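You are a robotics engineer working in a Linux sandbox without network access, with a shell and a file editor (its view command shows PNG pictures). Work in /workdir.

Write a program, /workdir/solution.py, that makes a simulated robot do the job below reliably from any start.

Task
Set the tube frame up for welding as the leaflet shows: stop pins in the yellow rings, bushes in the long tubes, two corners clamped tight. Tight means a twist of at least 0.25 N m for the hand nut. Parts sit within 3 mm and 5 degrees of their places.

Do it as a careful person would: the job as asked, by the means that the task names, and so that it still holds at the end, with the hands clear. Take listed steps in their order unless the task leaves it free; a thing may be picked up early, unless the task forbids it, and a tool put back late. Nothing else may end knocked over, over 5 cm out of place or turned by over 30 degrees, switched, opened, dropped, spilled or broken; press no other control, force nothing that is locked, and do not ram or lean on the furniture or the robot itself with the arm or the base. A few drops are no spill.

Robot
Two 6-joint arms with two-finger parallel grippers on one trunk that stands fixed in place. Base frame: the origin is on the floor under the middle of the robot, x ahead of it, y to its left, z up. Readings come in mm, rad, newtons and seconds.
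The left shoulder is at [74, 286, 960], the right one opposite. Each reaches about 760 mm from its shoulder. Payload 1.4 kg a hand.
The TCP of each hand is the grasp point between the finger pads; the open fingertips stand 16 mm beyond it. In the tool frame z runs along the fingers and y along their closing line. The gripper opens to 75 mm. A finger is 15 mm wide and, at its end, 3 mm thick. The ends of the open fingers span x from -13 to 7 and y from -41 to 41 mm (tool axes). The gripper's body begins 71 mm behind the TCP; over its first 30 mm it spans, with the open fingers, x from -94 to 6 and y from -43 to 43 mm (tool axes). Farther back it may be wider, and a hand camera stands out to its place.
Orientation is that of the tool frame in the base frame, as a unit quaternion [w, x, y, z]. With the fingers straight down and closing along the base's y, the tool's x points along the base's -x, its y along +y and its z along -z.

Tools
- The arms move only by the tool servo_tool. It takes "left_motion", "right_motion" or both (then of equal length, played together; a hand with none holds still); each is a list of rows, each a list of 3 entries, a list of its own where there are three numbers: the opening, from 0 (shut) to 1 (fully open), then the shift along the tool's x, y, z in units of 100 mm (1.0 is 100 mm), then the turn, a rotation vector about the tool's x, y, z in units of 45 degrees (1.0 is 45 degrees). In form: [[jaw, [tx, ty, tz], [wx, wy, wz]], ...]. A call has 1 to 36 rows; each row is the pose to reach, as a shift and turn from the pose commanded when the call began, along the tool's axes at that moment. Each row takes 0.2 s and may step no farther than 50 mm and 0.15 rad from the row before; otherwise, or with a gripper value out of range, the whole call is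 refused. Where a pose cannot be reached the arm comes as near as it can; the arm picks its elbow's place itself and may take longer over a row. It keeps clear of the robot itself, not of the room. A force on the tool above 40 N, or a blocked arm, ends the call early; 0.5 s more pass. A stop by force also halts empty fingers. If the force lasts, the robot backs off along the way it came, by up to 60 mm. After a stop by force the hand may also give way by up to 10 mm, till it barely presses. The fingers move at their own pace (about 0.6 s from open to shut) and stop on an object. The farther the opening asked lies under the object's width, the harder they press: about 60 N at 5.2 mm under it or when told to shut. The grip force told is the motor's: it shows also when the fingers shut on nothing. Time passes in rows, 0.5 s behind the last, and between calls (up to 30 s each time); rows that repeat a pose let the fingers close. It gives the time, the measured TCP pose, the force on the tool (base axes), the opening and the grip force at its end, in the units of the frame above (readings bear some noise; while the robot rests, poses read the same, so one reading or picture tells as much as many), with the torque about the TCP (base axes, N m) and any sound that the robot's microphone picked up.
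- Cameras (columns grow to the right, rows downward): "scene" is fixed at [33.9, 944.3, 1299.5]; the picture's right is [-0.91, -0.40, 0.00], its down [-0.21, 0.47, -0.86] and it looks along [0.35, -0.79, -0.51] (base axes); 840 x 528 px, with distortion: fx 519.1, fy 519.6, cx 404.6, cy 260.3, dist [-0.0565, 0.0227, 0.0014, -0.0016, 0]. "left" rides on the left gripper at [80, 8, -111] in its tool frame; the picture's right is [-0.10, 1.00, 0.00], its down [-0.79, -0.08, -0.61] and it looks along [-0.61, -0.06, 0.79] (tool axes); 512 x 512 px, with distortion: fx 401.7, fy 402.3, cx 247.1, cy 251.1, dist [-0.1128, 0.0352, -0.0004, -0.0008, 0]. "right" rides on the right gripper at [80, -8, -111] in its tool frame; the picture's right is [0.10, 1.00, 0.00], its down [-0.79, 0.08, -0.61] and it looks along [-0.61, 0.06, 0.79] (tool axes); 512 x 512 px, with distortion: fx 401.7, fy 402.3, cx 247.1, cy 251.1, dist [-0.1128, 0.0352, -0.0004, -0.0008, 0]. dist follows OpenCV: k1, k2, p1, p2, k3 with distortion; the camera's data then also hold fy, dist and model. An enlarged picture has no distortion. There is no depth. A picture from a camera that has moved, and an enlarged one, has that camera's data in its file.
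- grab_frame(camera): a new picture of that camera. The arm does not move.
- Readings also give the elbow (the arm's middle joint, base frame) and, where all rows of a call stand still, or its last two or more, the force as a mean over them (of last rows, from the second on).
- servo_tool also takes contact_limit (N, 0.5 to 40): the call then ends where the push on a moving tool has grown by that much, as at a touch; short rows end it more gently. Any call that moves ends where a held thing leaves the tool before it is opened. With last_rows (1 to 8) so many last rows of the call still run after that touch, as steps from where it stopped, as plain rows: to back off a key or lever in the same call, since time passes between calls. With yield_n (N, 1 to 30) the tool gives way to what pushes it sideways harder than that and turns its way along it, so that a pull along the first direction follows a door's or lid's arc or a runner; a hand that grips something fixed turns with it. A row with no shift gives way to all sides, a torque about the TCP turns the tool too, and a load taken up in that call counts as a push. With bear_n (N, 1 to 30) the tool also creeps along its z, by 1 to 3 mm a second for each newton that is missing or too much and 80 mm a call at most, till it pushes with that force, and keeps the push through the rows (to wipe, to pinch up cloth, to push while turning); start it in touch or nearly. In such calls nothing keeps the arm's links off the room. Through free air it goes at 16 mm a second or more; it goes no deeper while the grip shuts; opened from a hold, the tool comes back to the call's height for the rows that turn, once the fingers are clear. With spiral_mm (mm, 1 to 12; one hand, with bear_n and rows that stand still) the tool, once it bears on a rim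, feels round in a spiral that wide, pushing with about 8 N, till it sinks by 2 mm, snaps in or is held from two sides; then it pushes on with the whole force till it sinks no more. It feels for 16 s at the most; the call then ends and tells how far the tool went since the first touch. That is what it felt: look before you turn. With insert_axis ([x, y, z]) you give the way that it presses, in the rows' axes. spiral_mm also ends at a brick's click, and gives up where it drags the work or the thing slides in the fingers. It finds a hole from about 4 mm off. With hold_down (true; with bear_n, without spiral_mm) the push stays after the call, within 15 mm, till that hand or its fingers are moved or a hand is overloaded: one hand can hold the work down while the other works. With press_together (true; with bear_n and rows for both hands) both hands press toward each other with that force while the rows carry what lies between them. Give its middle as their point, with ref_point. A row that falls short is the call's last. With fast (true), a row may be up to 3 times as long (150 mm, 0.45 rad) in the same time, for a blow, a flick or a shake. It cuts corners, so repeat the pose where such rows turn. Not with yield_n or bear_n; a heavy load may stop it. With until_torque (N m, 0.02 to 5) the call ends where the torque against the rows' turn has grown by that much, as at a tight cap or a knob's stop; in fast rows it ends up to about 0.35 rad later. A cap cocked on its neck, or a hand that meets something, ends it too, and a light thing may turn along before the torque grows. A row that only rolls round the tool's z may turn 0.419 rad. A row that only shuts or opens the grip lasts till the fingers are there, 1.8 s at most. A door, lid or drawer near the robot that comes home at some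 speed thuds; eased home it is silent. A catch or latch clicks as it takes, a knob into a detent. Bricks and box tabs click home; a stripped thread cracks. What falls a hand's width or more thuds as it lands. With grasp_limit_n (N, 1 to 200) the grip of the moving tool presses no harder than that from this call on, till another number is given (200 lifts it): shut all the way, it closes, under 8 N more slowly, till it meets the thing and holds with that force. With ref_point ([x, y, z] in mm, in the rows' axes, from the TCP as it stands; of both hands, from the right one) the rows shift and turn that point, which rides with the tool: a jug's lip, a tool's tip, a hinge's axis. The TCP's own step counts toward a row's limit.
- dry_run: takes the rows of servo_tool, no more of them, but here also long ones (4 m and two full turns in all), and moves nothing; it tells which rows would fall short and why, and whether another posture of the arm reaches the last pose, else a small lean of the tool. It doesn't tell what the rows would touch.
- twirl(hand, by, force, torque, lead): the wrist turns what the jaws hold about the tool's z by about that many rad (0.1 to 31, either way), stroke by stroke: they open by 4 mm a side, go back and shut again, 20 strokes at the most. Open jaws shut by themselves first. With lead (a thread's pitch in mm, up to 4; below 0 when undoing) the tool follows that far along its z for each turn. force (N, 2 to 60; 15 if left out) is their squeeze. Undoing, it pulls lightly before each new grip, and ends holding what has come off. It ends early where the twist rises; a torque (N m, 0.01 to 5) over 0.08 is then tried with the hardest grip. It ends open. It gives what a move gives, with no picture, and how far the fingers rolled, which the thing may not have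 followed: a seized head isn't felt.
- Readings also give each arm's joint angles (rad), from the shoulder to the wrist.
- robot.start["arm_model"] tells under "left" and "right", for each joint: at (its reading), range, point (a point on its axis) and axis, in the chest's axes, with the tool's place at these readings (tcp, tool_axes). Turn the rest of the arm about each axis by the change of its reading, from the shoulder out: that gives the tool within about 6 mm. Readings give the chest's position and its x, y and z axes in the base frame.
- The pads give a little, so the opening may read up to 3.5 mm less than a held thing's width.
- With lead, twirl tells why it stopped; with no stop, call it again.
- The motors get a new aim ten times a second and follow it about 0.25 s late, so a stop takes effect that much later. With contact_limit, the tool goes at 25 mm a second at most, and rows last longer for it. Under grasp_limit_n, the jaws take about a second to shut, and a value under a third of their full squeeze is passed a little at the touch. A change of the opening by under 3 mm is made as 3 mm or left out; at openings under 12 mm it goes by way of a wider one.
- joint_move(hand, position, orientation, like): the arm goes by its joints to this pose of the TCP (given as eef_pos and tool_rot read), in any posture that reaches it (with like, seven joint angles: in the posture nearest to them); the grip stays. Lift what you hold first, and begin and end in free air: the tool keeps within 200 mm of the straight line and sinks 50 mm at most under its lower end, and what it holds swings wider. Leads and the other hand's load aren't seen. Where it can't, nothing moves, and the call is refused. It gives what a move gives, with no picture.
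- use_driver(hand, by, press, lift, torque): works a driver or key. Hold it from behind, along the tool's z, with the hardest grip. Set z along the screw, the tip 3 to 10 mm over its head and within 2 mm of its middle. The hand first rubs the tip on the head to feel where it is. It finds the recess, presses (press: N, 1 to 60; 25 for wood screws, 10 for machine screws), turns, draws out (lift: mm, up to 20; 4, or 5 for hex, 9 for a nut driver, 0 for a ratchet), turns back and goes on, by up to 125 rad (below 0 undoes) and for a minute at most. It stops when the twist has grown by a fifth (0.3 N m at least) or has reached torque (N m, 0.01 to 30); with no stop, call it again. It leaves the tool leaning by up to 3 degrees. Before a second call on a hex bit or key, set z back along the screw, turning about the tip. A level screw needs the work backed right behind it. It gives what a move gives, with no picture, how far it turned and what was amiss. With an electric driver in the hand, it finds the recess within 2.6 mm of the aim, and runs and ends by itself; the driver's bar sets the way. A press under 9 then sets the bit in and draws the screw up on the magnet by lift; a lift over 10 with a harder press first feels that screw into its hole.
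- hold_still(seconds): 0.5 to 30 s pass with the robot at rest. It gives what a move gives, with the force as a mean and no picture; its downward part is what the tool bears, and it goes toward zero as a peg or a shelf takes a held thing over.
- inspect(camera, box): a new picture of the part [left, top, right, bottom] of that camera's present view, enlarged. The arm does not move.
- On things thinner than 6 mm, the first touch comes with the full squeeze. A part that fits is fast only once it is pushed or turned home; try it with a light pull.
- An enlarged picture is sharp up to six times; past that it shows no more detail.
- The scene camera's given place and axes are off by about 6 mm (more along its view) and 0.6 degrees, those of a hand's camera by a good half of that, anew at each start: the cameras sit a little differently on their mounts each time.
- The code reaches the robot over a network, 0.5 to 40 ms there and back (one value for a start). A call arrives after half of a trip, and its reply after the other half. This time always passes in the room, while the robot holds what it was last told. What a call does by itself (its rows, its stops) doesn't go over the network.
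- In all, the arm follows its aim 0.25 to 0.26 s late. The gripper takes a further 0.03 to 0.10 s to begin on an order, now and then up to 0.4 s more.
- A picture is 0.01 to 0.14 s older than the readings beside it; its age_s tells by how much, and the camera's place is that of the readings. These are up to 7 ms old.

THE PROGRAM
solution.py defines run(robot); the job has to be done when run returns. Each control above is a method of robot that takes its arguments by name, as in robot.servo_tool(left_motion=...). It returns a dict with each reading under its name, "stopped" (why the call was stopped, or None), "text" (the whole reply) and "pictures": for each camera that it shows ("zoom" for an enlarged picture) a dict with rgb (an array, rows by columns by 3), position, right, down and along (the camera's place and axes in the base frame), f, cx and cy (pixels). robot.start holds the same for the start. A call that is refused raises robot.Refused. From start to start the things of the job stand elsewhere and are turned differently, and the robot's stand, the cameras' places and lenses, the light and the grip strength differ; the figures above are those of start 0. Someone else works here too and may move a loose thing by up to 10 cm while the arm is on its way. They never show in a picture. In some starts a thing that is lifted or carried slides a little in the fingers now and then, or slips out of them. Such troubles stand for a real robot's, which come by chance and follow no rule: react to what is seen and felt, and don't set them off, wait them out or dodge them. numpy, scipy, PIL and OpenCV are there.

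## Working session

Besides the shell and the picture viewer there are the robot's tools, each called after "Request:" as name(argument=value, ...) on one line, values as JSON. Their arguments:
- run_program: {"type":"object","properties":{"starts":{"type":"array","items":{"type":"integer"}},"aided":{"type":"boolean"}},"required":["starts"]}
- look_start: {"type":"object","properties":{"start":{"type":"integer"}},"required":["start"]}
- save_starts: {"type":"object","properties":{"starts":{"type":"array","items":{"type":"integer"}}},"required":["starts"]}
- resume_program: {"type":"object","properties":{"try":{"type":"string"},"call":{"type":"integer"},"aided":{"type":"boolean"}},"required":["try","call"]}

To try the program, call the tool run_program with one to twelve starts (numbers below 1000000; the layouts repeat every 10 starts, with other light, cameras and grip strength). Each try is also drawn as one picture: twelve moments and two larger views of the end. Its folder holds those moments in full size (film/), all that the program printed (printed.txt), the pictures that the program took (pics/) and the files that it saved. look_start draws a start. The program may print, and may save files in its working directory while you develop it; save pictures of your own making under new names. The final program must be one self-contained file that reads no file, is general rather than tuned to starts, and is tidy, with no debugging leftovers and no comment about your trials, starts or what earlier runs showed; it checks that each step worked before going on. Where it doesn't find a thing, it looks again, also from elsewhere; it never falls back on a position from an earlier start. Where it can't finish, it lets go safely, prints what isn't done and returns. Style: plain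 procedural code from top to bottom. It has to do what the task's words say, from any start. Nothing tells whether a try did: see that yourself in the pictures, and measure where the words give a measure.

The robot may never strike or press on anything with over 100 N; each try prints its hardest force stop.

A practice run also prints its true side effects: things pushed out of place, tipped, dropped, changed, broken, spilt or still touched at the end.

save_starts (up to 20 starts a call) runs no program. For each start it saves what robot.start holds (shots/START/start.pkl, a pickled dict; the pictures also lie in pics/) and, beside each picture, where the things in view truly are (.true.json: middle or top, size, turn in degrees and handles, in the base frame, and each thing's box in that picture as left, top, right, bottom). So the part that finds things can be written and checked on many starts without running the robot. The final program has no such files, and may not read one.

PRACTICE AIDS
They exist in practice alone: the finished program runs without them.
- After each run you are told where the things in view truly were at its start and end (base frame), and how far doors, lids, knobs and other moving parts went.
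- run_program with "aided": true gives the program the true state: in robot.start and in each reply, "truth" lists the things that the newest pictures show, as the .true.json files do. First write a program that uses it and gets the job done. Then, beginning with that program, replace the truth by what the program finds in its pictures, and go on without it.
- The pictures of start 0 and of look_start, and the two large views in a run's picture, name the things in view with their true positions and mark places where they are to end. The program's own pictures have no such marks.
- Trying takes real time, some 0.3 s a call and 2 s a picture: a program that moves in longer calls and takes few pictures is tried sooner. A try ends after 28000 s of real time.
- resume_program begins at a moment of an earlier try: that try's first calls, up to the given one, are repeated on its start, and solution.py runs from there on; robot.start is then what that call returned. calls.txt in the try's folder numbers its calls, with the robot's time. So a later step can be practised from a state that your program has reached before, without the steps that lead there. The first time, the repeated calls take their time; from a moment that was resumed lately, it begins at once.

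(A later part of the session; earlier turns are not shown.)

```bash
cd /workdir; sed -n 1,330p src/p9*.py
```

```text
# ---------------------------------------------------------------- taking and setting parts

WEIGHTS = {'pin': 1.1, 'bush': 0.7, 'washer': 0.3, 'nut': 0.4, 'bar': 2.2, 'short tube': 2.8, 'long tube': 4.6}
# Where to aim, beside the best guess, in the tries to get a part in.
PECKS = [(0, 0), (0, 0), (1.4, 0), (-1.4, 0), (0, 1.5), (0, -1.5), (2.6, 0), (-2.6, 0)]


def hover(hand, tool, points, least):
    """Joint angles above the tool pose, clear of everything. The wrist stands a little off, so that it has to
    move on the way down and cannot stick beside its aim."""
    heights = widen(height_map(STATE['things'], [STATE[hand]['held']]), 18)
    q = joints_for(hand, shift(max(least, overlap(heights, tool, points, 16)) * Z) @ tool)
    return q + np.where(q >= joints_for(hand, tool), 1, -1) * [0, 0, 0, 0, 1.7 * DEG, 1.7 * DEG]


def as_arm_sees(view):
    """Takes poses found in the view into the frame in which the arm's model places the tool."""
    return true_tool(view['hand'], view['q'], view['drive']) @ mount(view['hand']) @ inverse(view['camera'])


def in_reach(hand, tool):
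    q = joints_for(hand, tool)
    return abs(within_range(q) - q).max() < 1e-6


def sight_part(hand, thing, needed=True):
    """Look at a part from close by. Gives what takes its former pose to the present one, as the arm sees it."""
    view, former = look(hand), thing['T']
    score, T = spot_again(view, thing)
    say('seen', thing['kind'], score, step_of(inverse(former) @ T)[3:] / DEG, T[:3, 3] - former[:3, 3])  # DBG
    if score < 0.5 and needed:
        raise RuntimeError(f"a {thing['kind']} is not where it should be")
    if score < 0.5:
        return as_arm_sees(view)
    if thing['placed']:
        T = T @ shift((inverse(T) @ former)[0, 3] * X)
    thing['T'] = shift((former[2, 3] - T[2, 3]) * Z) @ T
    return as_arm_sees(view) @ T @ inverse(former)


def centred(kind, grip):
    """The part's pose in the tool's frame once the fingers have squared it between them."""
    across = Y * np.sign(grip[1, 1]) if SHAPES[kind]['period'] else unit(grip[1, :3] * [1, 1, 0])
    grip = turn(np.cross(grip[:3, :3] @ across, Y)) @ grip
    grip[1, 3] = 0
    return grip


def bear(hand, share):
    """Let the command lead by what this share of the held part's weight will bend the joints; below 0, no longer."""
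    arm = STATE[hand]
    weight = share * WEIGHTS[arm['held']['kind']] * Z
    arm['leads'] = arm['leads'] + pressing(hand, [arm['read']], arm['grip'][:3, 3], weight) - arm['read']


def close_on(move):
    """Look at the part once more and grasp it."""
    hand, thing, kind, gap = move['hand'], move['thing'], move['thing']['kind'], move['gaps'][0]
    arm, width, tool = STATE[hand], GRIPS[kind][0], move['taken'] @ move['grasp']
    travel(hand, hover(hand, tool, np.vstack([BODY, finger_points(width + 2 * gap, 0)]), 40), width + 2 * gap)
    taken = sight_part(hand, thing, not thing['placed']) @ move['taken']
    tool = taken @ move['grasp']
    if not in_reach(hand, tool):
        raise RuntimeError(f'a {kind} is out of reach for this grasp')
    approach(hand, shift(27 * Z) @ tool, PAD, (gap / 3, 4), span_of(kind) / 2)
    glide(hand, [tool])
    if gap_to(hand, tool, PAD)[2] < -8:
        raise RuntimeError(f'the fingers did not get down beside a {kind}')
    trim(hand, tool, PAD, (1.6, 1), span_of(kind))
    set_jaw(hand, 0)
    say('closed', arm['width'], off(hand, tool))  # DBG
    if not -4.5 < arm['width'] - width < (4.5 if kind == 'nut' else 2):
        raise RuntimeError(f'the fingers did not close on a {kind}')
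    arm['grip'] = centred(kind, inverse(tool_now(hand)) @ taken)


def take(move):
    hand, thing = move['hand'], move['thing']
    close_on(move)
    STATE[hand]['held'], thing['placed'] = thing, False
    bear(hand, 1)
    rise(hand, 40)


def nudge(move):
    """Grasp a long part where it lies and slide it into its place."""
    hand, thing, kind = move['hand'], move['thing'], move['thing']['kind']
    former, goal = thing['T'], nearest_goal(thing)
    way, angle = (goal - former)[:3, 3] * [1, 1, 0], turn_to(kind, former, goal)
    close_on(move)
    tool, middle = tool_now(hand), STATE[hand]['grip'][:3, 3]
    say('  wanted', way[:2], angle / DEG)  # DBG
    shove(hand, shift(way) @ about(carry(tool, [middle])[0], angle) @ tool, middle, span_of(kind), WEIGHTS[kind])
    thing['T'] = goal
    relax(hand)
    set_jaw(hand, GRIPS[kind][0] + 2 * move['gaps'][0])
    rise(hand, 45)


def feel_grip(hand, view):
    """Correct the held part's pose in the hand by the view. That it has slid or turned between the pads is believed
    only if that fits much better."""
    arm = STATE[hand]
    kind, tool = arm['held']['kind'], view['camera'] @ inverse(mount(hand))
    T, frame, heights = tool @ arm['grip'], tool @ shift(PAD), height_map(STATE['things'], [arm['held']])
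    spread = np.array([1, 0.25, 1, 0.002, 0.02 if span_of(kind) else 0.004, 0.003])
    fits = [(0, refine([view], kind, T, frame, spread, heights))]
    for drop, pitch in itertools.product((0, 4, 8), (0, -0.1, 0.1) if span_of(kind) else (0,)):
        slid = shift(-drop * Z) @ frame @ spin(Y, pitch) @ inverse(frame) @ T
        fits.append((0.15, refine([view], kind, slid, frame, [2, 0.25, 2, 0.002, 0.04, 0.003], heights, (8, 5, 3, 2))))
    score, fit = max([(0.5, T)] + [(match(view, kind, one, heights)[0] - malus, one) for malus, one in fits],
                     key=lambda found: found[0])
    say('grip', match(view, kind, T, heights)[0], score, step_of(inverse(frame) @ fit @ inverse(T) @ frame)[[0, 1, 2, 4]] / [1, 1, 1, DEG])  # DBG
    arm['grip'] = inverse(tool) @ fit


def foot_of(kind):
    return -SHAPES[kind]['rests'][0][1] * Z


def placed(kind):
    return [thing for thing in STATE['things'] if thing['kind'] == kind and thing['placed']]


def depth_of(kind, move):
    """How far the part slides into, onto or between something until it rests at its place."""
    if 'shank' in SHAPES[kind]:
        return SHAPES[kind]['shank'] * (move['place'][2, 2] > 0.9)
    if 'tube' in kind:
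        return 25 * move['final'] * (kind == 'short tube' or bool(placed('short tube')))
    return (STUD_TOP - move['place'][2, 3] - foot_of(kind)[2]) * move['final']


def dip(hand, tool, foot, span):
    """Aim the foot of the held part from just above its place in the tool pose, and let it down by the shoulder
    alone, so that the other joints keep the aim."""
    arm, above = STATE[hand], 5 + span / 12
    learn_leads(hand, glide(hand, [shift((above + 2) * Z) @ tool], 0.3, foot), 0.4, 0.2)
    swing = levers(hand, arm['read'], foot)[:, 1]
    trim(hand, shift(above * swing / swing[2]) @ tool, foot, (0.7, 3), span, swing / swing[2])
    before = off(hand, tool, foot)  # DBG
    down = (gap_to(hand, tool, foot)[2] - 8) / swing[2] + arm['leads'][0, 1] - arm['command'][1] + arm['read'][1]
    play(hand, arm['command'] + np.outer([0.3, 0.5, 0.7, 0.85, 1], down * np.eye(6)[1]))
    say('  dip', before[:3], off(hand, tool, foot), (arm['command'] - arm['read']) / DEG)  # DBG


def seat(hand, tool, foot, depth):
    """Push the held part down towards its place for as long as it follows. Gives how far above that it stays."""
    for _ in range(4):
        above = -gap_to(hand, tool, foot)[2]
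        if above < 2:
            break
        glide(hand, [shift(-min(above + 2.5, 10 if above > depth - 5 else 30) * Z) @ tool_now(hand)], 0.25, foot)
        say('  pushed', off(hand, tool, foot), (STATE[hand]['command'] - STATE[hand]['read']) / DEG)  # DBG
        if -gap_to(hand, tool, foot)[2] > above - 3:
            break
    gap = gap_to(hand, tool, foot)
    return -gap[2] if length(gap[:2]) < 9 else np.inf


def circling(hand, middle, tool, angle):
    """Joint angles that take the tool by the angle round the vertical through middle."""
    share = np.linspace(0, 1, int(abs(angle) / DEG / 3) + 3)
    return joints_for(hand, about(middle, share * angle) @ tool)


def start_thread(hand):
    """Press the held nut on the stud on which it rests and turn it. True if it then stands a light pull."""
    arm, tool = STATE[hand], tool_now(hand)
    middle = (tool @ arm['grip'])[:3, 3]
    free = np.isfinite(strain(hand, about(middle, np.arange(36) * 10 * DEG) @ tool))
    angle = -np.clip(strokes_from(free)[0], 60, 170) * DEG
    steer(hand, pressing(hand, circling(hand, middle, tool, angle), arm['grip'][:3, 3], -4 * Z), 0.6)
    relax(hand)
    tool = tool_now(hand)
    say('  started', angle / DEG, (tool @ arm['grip'])[:3, 3] - middle, (arm['command'] - arm['read']) / DEG, arm['torque'])  # DBG
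    glide(hand, [shift(18 * Z) @ tool])
    say('  pulled', off(hand, tool), (arm['command'] - arm['read']) / DEG)  # DBG
    return tool_now(hand)[2, 3] < tool[2, 3] + 7


def insert(hand, left, seen, depth):
    """Slide the held part into its hole, onto its stud or between its neighbours. After each miss a picture tells
    how to aim better. left is its pose in the end, seen takes that into the arm's frame."""
    arm, kind = STATE[hand], STATE[hand]['held']['kind']
    mouth = shift(depth * Z) @ left
    target, aim = carry(mouth, [foot_of(kind)])[0], seen @ mouth
    ahead = unit((target - arm_base(hand, arm['errors'])[:3, 3]) * [1, 1, 0])
    for attempt, peck in enumerate(PECKS):
        foot = carry(arm['grip'], [foot_of(kind)])[0]
        tool = shift(peck[0] * ahead + peck[1] * np.cross(Z, ahead)) @ aim @ inverse(arm['grip'])
        if not in_reach(hand, tool):
            break
        dip(hand, tool, foot, span_of(kind) / 2)
        if kind != 'nut' and seat(hand, shift(-depth * Z) @ tool, foot, depth) < (5 if 'tube' in kind else depth - 10):
            return
        view = look(hand)
        feel_grip(hand, view)
        felt = carry(tool_now(hand) @ arm['grip'], [foot_of(kind)])[0]
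        shown = carry(view['camera'] @ inverse(mount(hand)) @ arm['grip'], [foot_of(kind)])[0]
        ray = unit(view['camera'][:3, 3] - shown)
        too_low = np.clip(np.clip(shown[2], target[2] - 2.5, target[2]) - shown[2], -3, 3)
        miss = (shown - target + too_low * ray * ray[2] / (0.24 + ray[2] ** 2)) * [1, 1, 0]
        news = np.clip(felt - miss - carry(aim, [foot_of(kind)])[0], [-3.5, -3.5, -0.5], 3.5)
        say('  MISS', attempt, miss[:2], shown[2] - target[2], 'news', news)  # DBG
        if kind == 'nut' and length(miss) < 2 + 0.4 * attempt and start_thread(hand):
            return
        aim = shift(0.65 * news) @ aim
        rise(hand, np.clip(target[2] - shown[2], 0, depth) + 14)
    raise RuntimeError(f'a {kind} would not go in')


def lay(hand, move, tool):
    """Set the held part down. A long tube comes down midway between the stud and the pins."""
    arm, kind = STATE[hand], STATE[hand]['held']['kind']
    foot = carry(arm['grip'], [foot_of(kind)])[0]
    if move['final']:
        tool = shift(-3.2 * move['place'][:3, 1]) @ tool
        for height, tolerance in ((68, 2.5), (31, 1.5)):
            approach(hand, shift(height * Z) @ tool, foot, (tolerance, 4), span_of(kind))
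    dip(hand, tool, foot, span_of(kind) * (1 if move['final'] else 0.5))
    if seat(hand, tool, foot, 0) > 12:
        raise RuntimeError(f'a {kind} did not come down at its place')


def between_mitres(place):
    """How far from its place a tube goes in best: a little outward, and midway between the tubes at its ends."""
    ends = [(np.sign(tube['T'][:3, 3] @ place[:3, 0]), tube) for tube in placed('long tube') + placed('short tube')
            if abs(tube['T'][:3, 1] @ place[:3, 1]) < 0.5]
    room = sum(side * (tube['T'][:3, 3] @ (side * place[:3, 0] - place[:3, 1])) for side, tube in ends) / 2
    return 1.4 * place[:3, 1] + np.clip(room, -1.5, 1.5) * place[:3, 0] * (len(ends) == 2)


def let_go(hand, opening):
    arm = STATE[hand]
    if span_of(arm['held']['kind']) or arm['held']['kind'] == 'nut':
        relax(hand)
    bear(hand, -1)
    arm['held'] = None
    set_jaw(hand, opening)
    rise(hand, 45)


def put(move):
    """Bring the held part to its place, let it go and see that it is there."""
    hand = move['hand']
    arm = STATE[hand]
    thing, kind = arm['held'], arm['held']['kind']
    depth = depth_of(kind, move)
    left = shift(between_mitres(move['place'])) @ move['left'] if depth and 'tube' in kind else move['left']
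    travel(hand, hover(hand, left @ inverse(arm['grip']), hand_points(hand), depth + 25))
    view = look(hand)
    feel_grip(hand, view)
    if depth:
        insert(hand, left, as_arm_sees(view), depth)
    else:
        lay(hand, move, as_arm_sees(view) @ left @ inverse(arm['grip']))
    thing['T'] = move['place'].copy()
    if kind == 'nut':
        thing['T'][:3, :3] = spin(Z, yaw_of(tool_now(hand) @ arm['grip']))[:3, :3]
    let_go(hand, GRIPS[kind][0] + 2 * move['gaps'][1])
    score, T = spot_again(look(hand), thing)
    say('PUT', kind, score, step_of(inverse(thing['T']) @ T)[3:] / DEG, T[:3, 3] - thing['T'][:3, 3])  # DBG
    if score < 0.45:
        raise RuntimeError(f'a {kind} is not where it was left')
    if not depth or span_of(kind):
        thing['T'] = shift((thing['T'][2, 3] - T[2, 3]) * Z) @ T
    thing['placed'] = move['final']


def drag(plan):
    """Hook the shut fingers behind the part and draw it along."""
    hand, thing, stroke, weight = plan['hand'], plan['thing'], plan['stroke'], WEIGHTS[plan['thing']['kind']]
    end = drawn(thing['T'], plan['touch'], plan['way'])[-1]
    travel(hand, hover(hand, stroke[0], np.vstack([BODY, finger_points(0, 0)]), plan['depth'] + 30), 0)
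    stroke = shift(gap_between(sight_part(hand, thing, False) @ stroke[0], stroke[0], TIP)) @ stroke
    approach(hand, shift((plan['depth'] + 7) * Z) @ stroke[0], TIP, (1.5, 3))
    glide(hand, [stroke[0]], 0.2, TIP)
    say('  touch', off(hand, stroke[0], TIP), (STATE[hand]['command'] - STATE[hand]['read']) / DEG)  # DBG
    path = joints_for(hand, np.concatenate([line(start, stop) for start, stop in zip(stroke, stroke[1:])]))
    down, forward = -(0.9 + weight / 2) * Z, weight / 2 * unit(plan['way'])
    steer(hand, np.vstack([pressing(hand, path[:1], TIP, down), pressing(hand, path, TIP, down + forward)]), 0.15)
    say('  drawn', gap_to(hand, stroke[-1], TIP), (STATE[hand]['command'] - STATE[hand]['read']) / DEG)  # DBG
    relax(hand)
    rise(hand, 45)
    thing['T'] = shift(-0.15 * plan['way']) @ end
    review(thing, 130)
    say('  DRAGGED', *[np.r_[t['T'][:3, 3], yaw_of(t['T']) / DEG, t['T'][:3, 2]] for t in STATE['things'][-1:] + [dict(T=end)]])  # DBG


# ---------------------------------------------------------------- screwing the nuts down

def plan_strokes(nut):
    """The hand and grasp that turn the nut best, and the yaws of the nut between which they can."""
    grasps, plans = grasps_of('nut')[0], []
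    tools = (shift(nut['T'][:3, 3]) @ spin(Z, np.arange(36) * 10 * DEG))[:, None] @ grasps
    roomy = room_for(tools.reshape(-1, 4, 4), GRIPS['nut'][0] + 6, surroundings([nut])).reshape(36, -1) < 2
    for hand in SIDE:
        free = roomy & (np.maximum(strain(hand, tools), strain(hand, shift(45 * Z) @ tools)) < 1.2)
        strokes = (strokes_from(free) - 10) // 60 * 60
        worth = strokes + 100 * grasps[:, 2, 2] ** 2 - 10 * STATE[hand]['parked'] - 5 * strain(hand, tools).clip(0, 9)
        first, grasp = np.unravel_index(worth.argmax(), worth.shape)
        plans.append((worth.max(), hand, grasps[grasp], first * 10 * DEG, (first * 10 - 5 - strokes[first, grasp]) * DEG))
    return max(plans, key=lambda plan: plan[0])[1:]


def sight_nut(hand, nut):
    """Measure the nut's height and turn on its stud."""
    view, heights = look(hand), height_map(STATE['things'], [nut])
    guesses = [shift(rise * Z) @ nut['T'] @ spin(Z, yaw * DEG) for rise in (0, -4, 4) for yaw in range(0, 60, 15)]
    fits = [refine([view], 'nut', T, shift(T[:3, 3]), [0.3, 0.3, 3, 1e-4, 1e-4, 0.15], heights) for T in guesses]
    score, fit = max(((match(view, 'nut', T, heights)[0], T) for T in fits), key=lambda found: found[0])
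    say('NUT', hand, score, fit[:3, 3], nut['T'][2, 3], (yaw_of(fit) - yaw_of(nut['T'])) / DEG % 60)  # DBG
    if score < 0.5:
        nut['placed'] = False
        raise RuntimeError('a nut is not on its stud')
    nut['T'] = shift([*nut['T'][:2, 3], fit[2, 3]]) @ spin(Z, yaw_of(fit))
    return as_arm_sees(view)


def twist_borne(hand, middle):
    """Twist on by a few degrees and give the twist that the nut then bears, in N m."""
    arm, tool, twist = STATE[hand], tool_now(hand), 0
    for degrees in (4, 7, 10):
        if twist < 0.6:
            steer(hand, circling(hand, middle, tool, -degrees * DEG)[-1:])
            twist = arm['torque'][2]
            say('  twist', degrees, step_of(tool_now(hand) @ inverse(tool))[5] / DEG, (arm['command'] - arm['read']) / DEG, arm['torque'])  # DBG
```

```bash
cd /workdir; sed -n 331,600p src/p9*.py
```

```text
    relax(hand)
    arm['lost'] = False
    return twist


def screw_down(nut):
    """Look at the nut, then turn it stroke by stroke for two turns or until it is tight."""
    hand, grasp, first, last = plan_strokes(nut)
    arm, opening, tight = STATE[hand], GRIPS['nut'][0] + 22, False
    STATE['task'] = dict(hand=hand, thing=nut)
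    travel(hand, hover(hand, shift(nut['T'][:3, 3]) @ spin(Z, (first + last) / 2) @ grasp, BODY, 45), opening)
    seen = sight_nut(hand, nut)
    yaw = first - (first - yaw_of(nut['T'])) % (60 * DEG)
    tool = seen @ shift(nut['T'][:3, 3]) @ spin(Z, yaw) @ grasp
    glide(hand, [shift(32 * Z) @ tool, tool], 0.5)
    for strokes_left in range(int(4 * np.pi / (first - last)), -1, -1):
        middle = carry(seen, [nut['T'][:3, 3]])[0]
        trim(hand, tool, PAD, (2, 2), 20)
        set_jaw(hand, 0)
        if abs(arm['width'] - GRIPS['nut'][0]) > 6:
            raise RuntimeError('the fingers did not close on a nut')
        before = yaw_of(tool_now(hand) @ inverse(grasp))
        steer(hand, circling(hand, middle, tool, last - yaw), until_torque=0.6)
        say('  stroke', arm['width'], (yaw - last) / DEG, arm['lost'], arm['torque'], (tool_now(hand) @ inverse(grasp))[:3, 3] - middle)  # DBG
        tight = arm['lost'] and twist_borne(hand, middle) > 0.5
        turned = (before - yaw_of(tool_now(hand) @ inverse(grasp)) + 1) % (2 * np.pi) - 1
        nut['T'] = shift([0, 0, -PITCH * turned / 2 / np.pi]) @ nut['T'] @ spin(Z, -turned)
        set_jaw(hand, opening)
        if tight or not strokes_left:
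            break
        back = first + 3 * DEG - (first + 3 * DEG - yaw_of(nut['T'])) % (60 * DEG)
        tool = seen @ shift(nut['T'][:3, 3]) @ spin(Z, back) @ grasp
        steer(hand, circling(hand, middle, tool, yaw - turned - back)[::-1])
        yaw = back
    rise(hand, 45)
    if tight:
        sight_nut(hand, nut)
        if nut['T'][2, 3] > NUT_HOME + 2:
            raise RuntimeError('a nut jams above its washer')
        nut['tight'] = True


# ---------------------------------------------------------------- the job

ORDER = ('pin', 'long tube', 'short tube', 'bush', 'bar', 'washer', 'nut')
NUT_HOME = 63.0
# How far the tubes and bars may sit off their places before the parts of a kind go on.
ALLOWED = {'short tube': 1.1, 'bar': 1.4, 'washer': 1.9}


def goals_of(kind):
    if kind == 'pin':
        return [shift(hole + 1.5 * Z) for hole in GRID[RINGED]]
    if kind == 'long tube':
        return [spin(Z, angle) @ shift([0, 75.3, 12.5]) for angle in (np.pi / 2, -np.pi / 2)]
    if kind == 'short tube':
        return [spin(Z, angle) @ shift([0, 125.3, 12.5]) for angle in (0, np.pi)]
    if kind == 'bush':
        return [shift(tube['T'][:3, 3] * [1, 1, 0] + 21 * Z) for tube in placed('long tube')]
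    return [shift(stud + {'bar': 32, 'washer': 43.5, 'nut': 72}[kind] * Z) @ spin(Z, np.pi / 4) for stud in STUDS]


def open_goals(kind):
    return [goal for goal in goals_of(kind) if all(length((thing['T'] - goal)[:2, 3]) > 20 for thing in placed(kind))]


def nearest_goal(thing):
    return min(goals_of(thing['kind']), key=lambda goal: length((thing['T'] - goal)[:3, 3]), default=shift(999 * Z))


def turn_to(kind, T, goal):
    """The least turn about the vertical that makes a long part lie as at the goal."""
    period = SHAPES[kind]['period'] * DEG
    return (yaw_of(goal) - yaw_of(T) + period / 2) % period - period / 2 if span_of(kind) else 0


def misplacement(thing):
    """How far the part is from its nearest goal, and by how many degrees it is turned against that. A nut may be
    screwed down."""
    kind, T, goal = thing['kind'], thing['T'], nearest_goal(thing)
    away = (T - goal)[:3, 3] * [1, 1, kind != 'nut' or T[2, 3] < NUT_HOME - 5]
    return length(away), (abs(turn_to(kind, T, goal)) + np.arccos(min(T[2, 2], 1))) / DEG


def measure_frame():
    """Measure the tubes and bars on the plate from above. Gives them, each with the score of its fit."""
    tubes = placed('long tube') + placed('short tube')
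    things = tubes + placed('bar')
    spots = np.vstack([carry(thing['T'], np.outer([-2, 0, 2], span_of(thing['kind']) * X) + 12 * Z) for thing in things])
    views = look_over(spots, max(len(tubes), 3), 260)
    for thing in things:
        kind, heights = thing['kind'], height_map(STATE['things'], [thing])
        thing['score'], T = locate(views, kind, [(0, thing['T'])], 6, heights)
        if thing['score'] > 0.4:
            thing['T'] = refine(views, kind, T, shift(T[:3, 3]), doubt_of(kind, T, 1.5, 0.1), heights)
    if len(tubes) == 4:
        fit_mitres(views, tubes)
    for thing in things: say('INSPECT', thing['kind'], thing['score'], thing['T'][:3, 3], yaw_of(thing['T']) / DEG, *misplacement(thing))  # DBG
    return things


def badness(thing, allowed):
    """Above 1, the part sits too far off its place. A tube's turn counts by what it makes at the ends."""
    away, turned = misplacement(thing)
    return max(away, turned * (2 * span_of(thing['kind']) * DEG if 'tube' in thing['kind'] else 0.7)) / allowed


def true_up(kind):
    """Before the parts of this kind go on, slide the tubes and bars that sit badly into their places. One that is
    far off has to be set again. The demands ease with each round."""
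    allowed = min(ALLOWED[kind] + 0.15 * STATE['rounds'][kind], 2.6)
    things = sorted(measure_frame(), key=lambda thing: -badness(thing, allowed))
    STATE['rounds'][kind] += 1
    STATE['trued'][kind] = STATE['rounds'][kind] > 9 or badness(things[0], allowed) < 1
    for thing in things:
        if thing['score'] < 0.45 and is_free(thing):
            STATE['trued'][kind], thing['placed'] = False, False
            review(thing, 150)
            mark_found(thing['kind'])
            return
    for thing in things[:2 * (not STATE['trued'][kind])]:
        if badness(thing, allowed) >= 1:
            STATE['task'] = move = plan_nudge(thing)
            if move:
                say('NUDGE', thing['kind'], move['hand'], move['grasp'][:3, 3], move['gaps'])  # DBG
                nudge(move)
            elif badness(thing, 2.6) > 1 and is_free(thing):
                thing['placed'] = False


def is_free(thing):
    """Whether nothing of a later step rests on the part or hems it in."""
    return not placed({'long tube': 'bush', 'short tube': 'bar', 'bar': 'washer'}[thing['kind']])


def set_one(kind):
    """Make one move towards the open goals of this kind: set a part, shift it to a handier place, or seek one.
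    Parts that lie on the plate go first, as they may be in the way."""
    loose = [thing for thing in STATE['things'] if thing['kind'] == kind and not thing['placed']]
    loose = [thing for thing in loose if (abs(thing['T'][:2, 3]) < [128, 178]).all()] or loose
    checkpoint(kind)  # DBG
    for thorough in (False, True):
        moves = [move for thing in loose for move in [plan_move(thing, open_goals(kind), thorough)] if move]
        move = min(moves, key=lambda move: move['cost'], default=dict(cost=np.inf, take=np.inf))
        if move['cost'] < 3.5:
            break
    drags = [plan_drag(thing) for thing in loose] if move['take'] > 4.5 else []
    drags = [plan for plan in drags if plan and plan['cost'] < move['take']]
    if drags:
        STATE['task'] = plan = min(drags, key=lambda plan: plan['cost'])
        STATE['setbacks'] += 0.7
        say('DRAG', kind, plan['thing']['T'][:3, 3], plan['thing']['T'][:3, 2], plan['hand'], plan['cost'], plan['ease'], plan['depth'], plan['way'], plan['angles'])  # DBG
        drag(plan)
    elif moves:
        STATE['task'] = move
        say('MOVE', kind, move['thing']['T'][:3, 3], move['place'][:2, 3], describe(move))  # DBG
        take(move)
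        put(move)
        STATE['setbacks'] = 0 if move['final'] else STATE['setbacks']
    else:
        STATE['setbacks'] += 4
        say('SEARCH', kind, [thing['T'][:3, 3] for thing in loose])  # DBG
        for thing in loose:
            forget(thing)
        search([kind], look_over(table_spots(36), 12))
        mark_found(kind)


def mark_found(kind):
    """A part that is found at its goal counts as placed."""
    for thing in STATE['things']:
        if thing['kind'] == kind and not thing['placed'] and max(misplacement(thing)) < 5:
            thing['placed'] = True


def recover():
    """Get the hand clear after a mishap. A part that it still holds goes back to where it came from; any other is
    sought round the place where it was last."""
    task = STATE['task']
    if not task:
        for hand in SIDE:
            if STATE[hand]['lost']:
                jump(hand, joints_for(hand, shift(30 * Z) @ tool_now(hand)))
        return
    hand, thing = task['hand'], task['thing']
    arm = STATE[hand]
    if arm['held'] and arm['width'] > 10 and not task.get('returning'):
        task['returning'] = True
        rise(hand, 40)
        put(dict(task, place=thing['T'], left=task['taken'], final=False, gaps=task['gaps'][::-1]))
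        return
    if arm['held']:
        thing['T'] = shift(tool_now(hand)[:3, 3])
        let_go(hand, arm['width'] + 10)
    else:
        set_jaw(hand, max(arm['jaw'], arm['width'] + 10))
        rise(hand, 45)
    if not thing['placed']:
        review(thing, 150 if STATE['setbacks'] < 3 else 240)
        mark_found(thing['kind'])


def next_step():
    """Do the next thing that the leaflet's order asks for. False once nothing is left."""
    if 'table' not in STATE:
        take_stock()
        return True
    for kind in ORDER:
        if kind in ALLOWED and not STATE['trued'][kind]:
            checkpoint(kind)  # DBG
            true_up(kind)
            return True
        if len(placed(kind)) < PARTS[kind]:
            set_one(kind)
            return True
    for nut in placed('nut'):
        if not nut.get('tight'):
            checkpoint('nut')  # DBG
            screw_down(nut)
            return True
    measure_frame()
    return False


def report():
    for kind in ORDER:
        if len(placed(kind)) < PARTS[kind]:
            print(f'Not done: {PARTS[kind] - len(placed(kind))} of {PARTS[kind]} of the kind {kind} are not set.')
        for thing in placed(kind):
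            if span_of(kind) and (misplacement(thing)[0] > 3 or misplacement(thing)[1] > 5):
                print(f'Not done: a {kind} sits {misplacement(thing)[0]:.1f} mm off its place.')
            if kind == 'nut' and not thing.get('tight'):
                print('Not done: a nut is not tight.')


def work():
    troubled = False
    for step in itertools.count():
        try:
            if troubled:
                recover()
            STATE['task'], troubled = None, False
            if STATE['setbacks'] > 11 or step > 130 or not next_step():
                for hand in SIDE:
                    park(hand)
                return
        except (RuntimeError, STATE['robot'].Refused) as mishap:
            say('MISHAP', mishap)  # DBG
            STATE['setbacks'], troubled = STATE['setbacks'] + 1, True
            if STATE['setbacks'] > 18:
                print(f'Giving up: {mishap}.')
                return


def run(robot):
    STATE.clear()
    STATE.update(robot=robot, things=[], eyes=[np.zeros(3)], task=None, setbacks=0, rounds=dict.fromkeys(ALLOWED, 0),
                 trued=dict.fromkeys(ALLOWED, False), dice=np.random.default_rng(0))
    for hand in SIDE:
        STATE[hand] = dict(name=hand, jaw=75, held=None, parked=True, lost=False, leads=np.outer([1, -1], FRICTION_LAG))
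    note(robot.start)
    work()
    report()
```

```bash
cd /workdir; cat lib.py v.sh dbg.py; ls runs | tail -25
```

```text
import pickle,json,glob,time,sys,os
for _f in sorted(glob.glob('/workdir/src/p*.py')): exec(compile(open(_f).read(),_f,'exec'))
np.set_printoptions(precision=2,suppress=True,linewidth=220)
def tcp(r,h):
    w,x,y,z=r[h+'_tool_rot'];T=shift(r[h+'_eef_pos']);T[:3,:3]=Rotation.from_quat([x,y,z,w]).as_matrix();return T
def mk(p,R):
    T=shift(p);T[:3,:3]=R;return T
def load(f):
    p=json.load(open(f+'.json'));p['rgb']=cv2.imread(f+'.png')[...,::-1].copy();return p
def readcam(p):
    R=np.stack([p['right'],p['down'],p['along']],1);u,_,v=np.linalg.svd(R);return mk(p['position'],u@v)
def truth(s):
    T={}
    for c in('scene','left','right'):
        for t in json.load(open(f'/workdir/shots/{s}/pics/000_{c}.true.json'))['things']: T[(t['name'],tuple(t['centre']))]=t
    return list(T.values())
def kind_of(n): return n if 'tube' in n else n.split()[-1]
def tile(ims,nc,sc=1):
    ims=[cv2.resize(np.clip(i,0,255).astype(np.uint8),None,fx=sc,fy=sc,interpolation=cv2.INTER_AREA if sc<1 else cv2.INTER_CUBIC) for i in ims]
    H=max(i.shape[0] for i in ims);W=max(i.shape[1] for i in ims);o=np.zeros((H*((len(ims)+nc-1)//nc),W*nc,3),np.uint8)
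    for k,i in enumerate(ims):o[k//nc*H:k//nc*H+i.shape[0],k%nc*W:k%nc*W+i.shape[1]]=i if i.ndim==3 else i[...,None]
    return o[...,::-1]
def loadv(s):
    S,V=pickle.load(open(f'/tmp/v{s}.pkl','rb'));STATE.clear();STATE.update(S)
    return V
def mosaic(V,z,x0=-420,x1=420,y0=-760,y1=760,cell=1.5,best=True):
    xs=np.arange(x1,x0,-cell);ys=np.arange(y1,y0,-cell);P=np.stack(np.broadcast_arrays(xs[:,None],ys[None],z+0.),-1);acc=0;W=0
    for v in V:
        uv=pixels(v,P);d=P-v['camera'][:3,3];w=visible(v,uv)*(-d[...,2]/length(d))**(12 if best else 1)*(d@v['camera'][:3,2]>0)
        acc=acc+w[...,None]*colours_at(v,uv);W=W+w
    return acc/np.maximum(W,1e-12)[...,None]
PLATE={0:(480,100),1:(380,-200),2:(530,50),3:(480,100),4:(530,50),5:(430,100),6:(480,100),7:(380,-200),8:(480,100),9:(530,50)}
def draw(v,kind,T,heights=None,im=None,sc=1,col=(0,255,0)):
    p,n,t,_=outline(v,kind,T,heights)
    for a in pixels(v,p): cv2.circle(im,tuple(np.round(((a+.5)*sc-.5)*16).astype(int)),12,col,-1,cv2.LINE_AA,4)
def crop(v,kind,T,heights=None,size=150,mm=None):
    c=pixels(v,T[None,:3,3])[0];r=v['K'][0,0]*(mm or np.abs(np.vstack(SHAPES[kind]['solids'])).max()*1.3+8)/length(T[:3,3]-v['camera'][:3,3]);s=size/2/r
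    M=np.array([[s,0,size/2-s*c[0]],[0,s,size/2-s*c[1]]]);im=np.clip(255*(np.maximum(cv2.warpAffine(v['rgb']/FINE,M,(size,size),flags=cv2.INTER_CUBIC),0)/255)**.7,0,255).astype(np.uint8)
    p,n,t,_=outline(v,kind,T,heights)
    for a in pixels(v,p): cv2.circle(im,tuple(np.round((M@[*a,1])*16).astype(int).tolist()),10,(0,255,0),-1,cv2.LINE_AA,4)
    return im
def fileview(f,h='right',width=75):
    p=load(f);return make_view(h,p,unchain(inverse(shoulder(h))@readcam(p)@inverse(MOUNT[h])),0.,width)
def snap_to(v,k,T0,H=None,r=12,gap=3.):
    p,n,ti,_=outline(v,k,T0,H);d=np.stack(np.meshgrid(np.arange(-r,r+.1,1.),np.arange(-r,r+.1,1.),[0]),-1).reshape(-1,3)
    return shift(d[contrast(v,pixels(v,p+d[:,None]),n,ti,gap).mean(1).argmax()])@T0
def rundir(n,s): return '/workdir/runs/%03d_start%d'%(n,s)
def getstate(n,s,call=None):
    f=sorted(glob.glob(rundir(n,s)+'/state_*.pkl'))
    f=f[-1] if call is None else [g for g in f if int(g[-8:-4])<=call][-1]
    STATE.clear();STATE.update(pickle.load(open(f,'rb')));return int(f[-8:-4])
def getlog(n,s):
    L=pickle.load(open(rundir(n,s)+'/log.pkl','rb'))
    for i,v in enumerate(L['views']): v.setdefault('index',i+1-len(L['views']))
    return L
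def getview(n,s,lv):
    f=sorted([g for g in glob.glob(rundir(n,s)+'/pics/*.png') if '/000_' not in g],key=lambda g:int(os.path.basename(g).split('_')[0]))[lv['index']-1][:-4]
    v=make_view(lv['hand'],load(f),lv['q'],lv['drive'],lv['width']);v['call']=lv['call'];v['model']=v['camera'];v['logged']=lv['camera'];return v
def versus(s,things):
    TR=truth(s%10);o={}
    for p in things:
        k=p['kind'];tr=[t for t in TR if kind_of(t['name'])==k];c=p['T'][:3,3]+[*PLATE[s%10],774];t=min(tr,key=lambda t:length(t['centre']-c)) if tr else None
        e=length(t['centre']-c) if t else 99
        o.setdefault(k,[]).append('%.2f:%s%s'%(p.get('score',0),'%.0f'%e if e<20 else '(%d,%d)'%tuple(p['T'][:2,3]),'' if p['T'][2,2]>.9 else 'L%.1f'%p['T'][2,2])+('!' if e<20 and (t['tilt']>5)!=(p['T'][2,2]<.9) else ''))
    return ' | '.join(k[:5]+' '+' '.join(v) for k,v in o.items())
def getviews(n,s,lo=0,hi=10**6):
    V=[]
    for lv in getlog(n,s)['views']:
        if lo<=lv['call']<=hi: v=getview(n,s,lv);v['camera']=v['logged'];V.append(v)
    return V
def pic(v): return np.clip(255*(np.maximum(v['rgb']/FINE,0)/255)**.7,0,255).astype(np.uint8)
_getstate=getstate
def getstate(n,s,call=None):
    c=_getstate(n,s,call)
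    if 'table' in STATE and not isinstance(STATE['table'],tuple): STATE['table']=STATE['table'][:,0].min(0),STATE['table'][:,0].max(0)
    return c
#!/bin/bash
# v.sh run start lo hi [exclude-regex]
awk -v lo=$3 -v hi=$4 '/^\[/{c=substr($1,2)+0; if(c>=lo&&c<=hi){$2="";$3="";print}}' /workdir/runs/$(printf %03d $1)_start$2/log.txt | grep -v -E "checkpoint|${5:-zzzz}" | sed 's/np.float64//; s/\([0-9]\.[0-9][0-9]\)[0-9]*/\1/g; s/[a-z]* joints allow a turn[^|]*//' | tr -s ' ' | cut -c1-${6:-140}


# ---- development only
import pickle, time, os, traceback
np.set_printoptions(precision=2, suppress=True, linewidth=200)
LOG = dict(moves=[], views=[], calls=0, t=0, pics=0)
def say(*a):
    with open('log.txt', 'a') as f: print('[%d %.0fs %s]' % (LOG['calls'], LOG['t'], time.strftime('%M:%S')), *[round(float(x), 2) if isinstance(x, (float, np.floating)) else x for x in a], file=f)
def log_move(hand, commands, reply):
    a = STATE[hand]
    LOG['moves'].append(dict(hand=hand, call=LOG['calls'], before=a['command'], commands=commands, read=a['read'], held=a['held'] and a['held']['kind'], force=reply[hand + '_wrist_force'], torque=reply[hand + '_ft_torque'], width=a['width'], jaw=a['jaw'], stopped=reply['stopped'], t=reply['t']))
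    if reply['stopped'] or 'short' in reply['text'] or 'heard' in reply['text'] or 'sound' in reply['text']: say('REPLY', ' | '.join(l for l in reply['text'].split('\n') if not l.startswith(('left_', 'right_', 'chest', 't:')))[:400])
def log_view(view):
    view['call'] = LOG['calls']; LOG['views'].append(view)
    if len(LOG['views']) > 2: LOG['views'][-3] = light(LOG['views'][-3])
def light(view):
    return {k: v for k, v in view.items() if k not in ('rgb', 'frame', 'free')}
def checkpoint(tag):
    S = {k: v for k, v in STATE.items() if k not in ('robot', 'views')}
    pickle.dump(S, open('state_%04d.pkl' % LOG['calls'], 'wb')); say('checkpoint', tag)
    flush()
def flush():
    pickle.dump(dict(moves=LOG['moves'], views=[light(v) for v in LOG['views']]), open('log.pkl', 'wb'))
def off(hand, tool, point=10 * Z):
    T = tool_now(hand); d = carry(T, [point])[0] - carry(tool, [point])[0]
    x = tool[:3, 1] * [1, 1, 0]; x /= length(x)
    return np.r_[d @ np.cross(x, Z), d @ x, d[2], step_of(inverse(tool) @ T)[3:] / DEG]
def describe(m):
    f = lambda T: '%d/%d' % (np.degrees(np.arccos(np.clip(-(T @ m['grasp'])[2, 2], -1, 1))) * -np.sign((T @ m['grasp'])[2, 0] + 1e-6), np.degrees(np.arcsin(np.clip((T @ m['grasp'])[2, 1], -1, 1))))
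    return '%s %.1f [%s>%s gaps %s]' % (m['hand'], m['cost'], f(m['taken']), f(m['left']), m['gaps'])
def resume(robot, path, calls):
    STATE.update(pickle.load(open(path, 'rb'))); STATE['robot'] = robot; LOG['calls'] = calls; note(robot.start)
T0 = time.time(); CAP = [5400, 1500]
class Counted:
    def __init__(self, robot): self.r = robot; self.start = robot.start; self.Refused = robot.Refused
    def __getattr__(self, name):
        def call(**k):
            if os.path.exists('/workdir/STOP') or os.path.exists('STOP') or time.time() - T0 > CAP[0] or LOG['calls'] > CAP[1]: raise KeyboardInterrupt('cap')
            r = getattr(self.r, name)(**k); LOG['calls'] += 1; LOG['t'] = r.get('t', LOG['t']); LOG['last'] = r
            return r
        return call
_run = run
def run(robot):
    try: _run(Counted(robot))
    except BaseException: say(traceback.format_exc()); print(traceback.format_exc()[-600:])
    checkpoint('end')
    import resource; say('memory', resource.getrusage(0).ru_maxrss // 1000, 'cpu', time.process_time(), 'real', time.time() - T0)
019_start36
019_start37
019_start38
019_start39
020_start40
020_start41
020_start42
020_start43
020_start44
020_start45
020_start46
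020_start47
020_start48
020_start49
021_start46
022_start50
022_start51
022_start52
022_start53
022_start54
022_start55
022_start56
022_start57
022_start58
022_start59
```

```bash
cd /workdir; ./v.sh 22 52 770 885 'trim|sight ' 200; ls runs/022_start52 | head -30; ls runs/022_start52/pics | wc -l
```

```text
[770 shove [1.06 1.55] 0.03 [1.45 0.81 1.84] -209.37 [ 0.42 -0.67 0.14 -2.46 1.36 0.2 ] 0.31
[771 shove [0.4 0.96] 0.01 [1.65 1.11 1.84] -205.34 [ 0.52 0.01 -1.34 -1.78 0.94 0.84] -0.07
[772 shove [0.75 1.02] 0.0 [1.73 1.29 1.84] -204.54 [ 0.7 -0.36 -0.72 -2.39 0.77 0.96] 1.21
[773 shove [0.06 1.15] 0.0 [1.87 1.48 1.84] -204.45 [ 0.76 0.3 -1.8 -1.67 0.45 0.94] -0.77
[774 shove [0.04 0.58] 0.07 [1.88 1.7 1.84] -204.44 [ 0.81 -0.85 0.14 -3.17 0.34 0.72] 0.11
[775 shove [-0.35 0.46] -0.11 [1.89 1.81 1.84] -196.25 [ 0.89 -0.48 -1.42 -1.8 0.27 1.06] -0.01
[776 shove [-0.66 0.7 ] -0.11 [1.82 1.9 1.84] -209.79 [ 0.92 -0.29 -1.26 -1.91 0.24 0.93] -0.59
[777 shove [-0.14 -1.27] -0.29 [1.7 2.03 1.84] -223.48 [ 0.77 -0.16 -1.91 -1.47 0.34 0.95] -0.46
[778 shove [-2.7 -1.22] -0.11 [1.67 1.79 1.84] -259.42 [ 0.63 -0.56 -0.06 -2.15 0.21 0.71] -3.88
[779 shove [-0.77 -1.98] -0.19 [1.24 1.59 1.84] -272.7 [ 0.46 -0.77 -1.34 -1.54 0.66 0.95] -0.99
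[780 shove [-0.61 -2.31] 0.06 [1.09 1.22 1.84] -296.5 [ 0.25 -0.87 -0.35 -1.96 0.92 0.39] -0.76
[781 shove [ 0.24 -2.76] 0.06 [0.98 0.78 1.84] -289.21 [ 0.12 -0.65 -1.28 -1.3 1.27 0.68] -0.28
[787 settled [ 0. -0.58 0. 0. -0.01 0. ] [0. 0.02 0.01 0.02 0.01 0. ]
[793 INSPECT long tube 1.02 [74.92 2.52 12.47] -90.39 2.55 0.39
[793 INSPECT long tube 1.01 [-75.69 1.16 12.47] 90.04 1.22 0.04
[793 NUDGE long tube left [-33.42 0. 8.25] [8]
[796 seen long tube 1.0 [-0. -0. -0.06] [ 0.09 -0.21 -0.04]
[803 closed 24.8 [-0.5 1.19 -0.16 -0.06 0.99 -0.35]
[803 wanted [ 0.38 -2.52] 0.39
[803 shove [ 0.38 -2.52] 0.39 [0. 0. 1.84] 0.0 [-0.23 0.51 -0.75 0.15 -0.03 -0. ] 0.0
[804 shove [ 1.52 -2.96] 0.21 [ 0.07 -0.47 1.84] 47.69 [-0.26 -0.53 -1.22 -0.27 1.4 -0.3 ] 0.8
[805 shove [ 0.85 -2.86] -0.16 [ 0.29 -0.89 1.84] 73.48 [-0.37 -0.73 -0.34 -1.14 1.68 -0.41] 0.4
[806 shove [ 1.4 -2.83] -0.17 [ 0.42 -1.35 1.84] 54.27 [-0.54 -0.39 -0.97 -1.13 2.12 -0.74] 0.66
[807 shove [ 0.96 -0.34] -0.31 [ 0.63 -1.77 1.84] 33.69 [-0.47 -0.51 -0.65 -1.44 2.44 -0.32] 0.16
[808 shove [0.16 1.3 ] -0.23 [ 0.81 -1.84 1.84] -4.7 [-0.55 -0.4 -1.04 -1.29 2.54 -0.35] -0.03
[809 shove [0.47 1.19] -0.16 [ 0.84 -1.59 1.84] -32.34 [-0.53 -0.33 -1.06 -1.75 2.49 -0.26] 0.01
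[810 shove [0.46 1.13] -0.2 [ 0.93 -1.36 1.84] -52.39 [-0.4 -0.36 -1.08 -1.7 2.32 -0.06] 0.36
[811 shove [0.57 1.12] -0.23 [ 1.02 -1.15 1.84] -77.17 [-0.28 -0.35 -0.95 -1.94 2.24 0.06] 0.27
[812 shove [0.46 1.01] -0.16 [ 1.13 -0.94 1.84] -105.8 [-0.23 -0.38 -1.03 -1.84 1.96 0.08] 0.38
[813 shove [-1.2 1.36] 0.17 [ 1.22 -0.74 1.84] -125.86 [-0.16 -0.5 -0.63 -1.76 1.85 -0.07] -0.43
[814 shove [-1.11 1.41] 0.16 [ 0.99 -0.49 1.84] -104.55 [-0.09 -0.83 -0.84 -1.7 1.58 0.02] -0.28
[815 shove [-0.85 1.77] 0.24 [ 0.78 -0.22 1.84] -84.49 [-0.01 -1.15 -0.43 -1.65 1.32 -0.07] -0.46
[816 shove [-1.25 0.51] 0.12 [0.62 0.12 1.84] -55.52 [ 0.01 -1.12 -0.69 -1.08 1.07 -0.21] -0.17
[817 shove [-1.02 0.9 ] 0.17 [0.38 0.22 1.84] -41.2 [ 0.09 -1.34 -0.16 -1.15 0.98 -0.25] -0.23
[818 shove [-0.16 1.71] 0.23 [0.19 0.39 1.84] -20.14 [ 0.21 -1.15 -0.56 -0.59 0.94 -0.25] 0.16
[828 INSPECT long tube 1.03 [75.03 -2.27 12.47] -89.9 2.29 0.1
[828 INSPECT long tube 1.01 [-75.74 1.3 12.5 ] 90.02 1.37 0.02
[828 NUDGE long tube left [-58.29 0. 6.29] [8]
[830 settled [ 0.05 1.25 -2.02 1.19 0.38 0.31] [ 0. -0.01 -0. 0. 0. -0. ]
[831 seen long tube 0.9 [-0. -0. 0.04] [2.88 4.5 0.06]
[839 closed 24.8 [ 0.44 0.63 -3.88 0.2 -0.51 -0.15]
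[839 wanted [0.27 2.27] -0.1
[839 shove [0.27 2.27] -0.1 [0. 0. 1.84] 0.0 [-0. 0.11 -0.25 0.71 0.38 -0.08] 0.0
[840 shove [0.86 2.49] 0.14 [0.05 0.43 1.84] -11.92 [ 0.12 -0.39 -0.4 -0.64 1.56 -0.06] 0.41
[841 shove [0.25 1.93] 0.37 [0.21 0.88 1.84] 5.7 [ 0.35 -0.6 0.31 -1.16 1.31 -0.15] 0.03
[842 shove [-1.21 -1.31] 0.18 [0.25 1.25 1.84] 50.65 [ 0.36 -0.91 0.07 -0.98 0.95 -0.27] -0.05
[843 shove [-1.22 -1.52] 0.17 [0.02 1. 1.84] 72.11 [ 0.46 -0.49 -1.16 0.14 1.06 -0.21] -0.16
[844 shove [-0.86 -1.75] 0.15 [-0.21 0.71 1.84] 92.75 [ 0.28 -0.97 -0.03 -0.57 1.26 -0.32] -1.45
[845 shove [ 0.96 -2.01] 0.09 [-0.37 0.38 1.84] 111.52 [ 0.14 -0.08 -2.44 1.01 1.41 -0.33] -0.89
[846 shove [ 0.29 -2.74] -0.15 [-0.19 -0.01 1.84] 123.04 [ 0. -0.34 -1. 0.17 1.63 -0.18] -0.46
[847 shove [ 1.25 -2.4 ] -0.02 [-0.14 -0.48 1.84] 104.35 [-0.08 0.58 -2.37 0.6 2.07 -0.54] -1.36
[848 shove [-0.06 -2.04] -0.21 [ 0.08 -0.9 1.84] 101.42 [-0.27 -0.62 0.11 -0.51 2.24 -0.05] -0.58
[849 shove [ 1.33 -1.62] -0.12 [ 0.07 -1.29 1.84] 75.33 [-0.45 1.33 -3.53 1.1 2.71 -0.18] -1.39
[850 shove [-1.07 -1.02] 0.11 [ 0.32 -1.6 1.84] 60.8 [-0.57 0.03 -0.61 -0.39 2.93 -0.45] -3.5
[851 shove [-0.24 1. ] 0.15 [ 0.12 -1.79 1.84] 74.68 [-0.51 -1.13 0.1 -1.05 2.97 0.03] -2.02
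[852 shove [1.75 0.86] 0.13 [ 0.07 -1.6 1.84] 93.16 [-0.53 0.05 -2.13 0.27 2.87 -0.2 ] -1.36
[853 shove [1.58 0.72] 0.23 [ 0.41 -1.43 1.84] 109.11 [-0.36 -0.22 -1.31 -0.44 2.75 -0.49] -0.79
[854 shove [0.87 0.9 ] -0.09 [ 0.7 -1.3 1.84] 137.69 [-0.23 -0.36 -1.24 -0.44 2.4 0.1 ] 1.12
[859 settled [-0.14 0. 1.68 0.27 -0.24 -0.6 ] [-0.04 -0.13 0.45 0.76 -0.04 -0.01]
[860 settled [-0.1 0. 1.23 0. -0.2 -0.6 ] [ 0.01 0.04 -0.08 0.03 0.02 -0.01]
[862 settled [-0.34 -1.98 0. -1.83 -1.27 -0.23] [ 0.02 -0.18 -0.36 -0.57 -0.06 0. ]
[863 settled [-0.36 -1.8 0. -1.26 -1.21 -0.23] [-0. -0. 0.01 0.01 0. -0. ]
[871 INSPECT long tube 0.02 [75.3 0. 12.5] -90.0 0.0 0.0
[871 INSPECT long tube 0.83 [-75.77 1.05 12.51] 90.01 1.15 0.01
[878 settled [-0.01 0. -0.68 -2.73 -0.69 0. ] [-0.02 -0.02 -0.01 -0.02 -0.02 -0. ]
[882 GONE long tube [75.3 0. 12.5]
[884 settled [ 0. 0. -0.12 0.16 1.09 0. ] [-0.03 -0.01 -0.01 -0.02 -0.1 -0.01]
calls.txt
film
film.png
log.pkl
log.txt
pics
printed.txt
solution.py
state_0143.pkl
state_0175.pkl
state_0191.pkl
state_0209.pkl
state_0235.pkl
state_0258.pkl
state_0277.pkl
state_0294.pkl
state_0315.pkl
state_0348.pkl
state_0376.pkl
state_0393.pkl
state_0422.pkl
state_0448.pkl
state_0492.pkl
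state_0508.pkl
state_0551.pkl
state_0622.pkl
state_0648.pkl
state_0669.pkl
state_0698.pkl
state_0727.pkl
640
```

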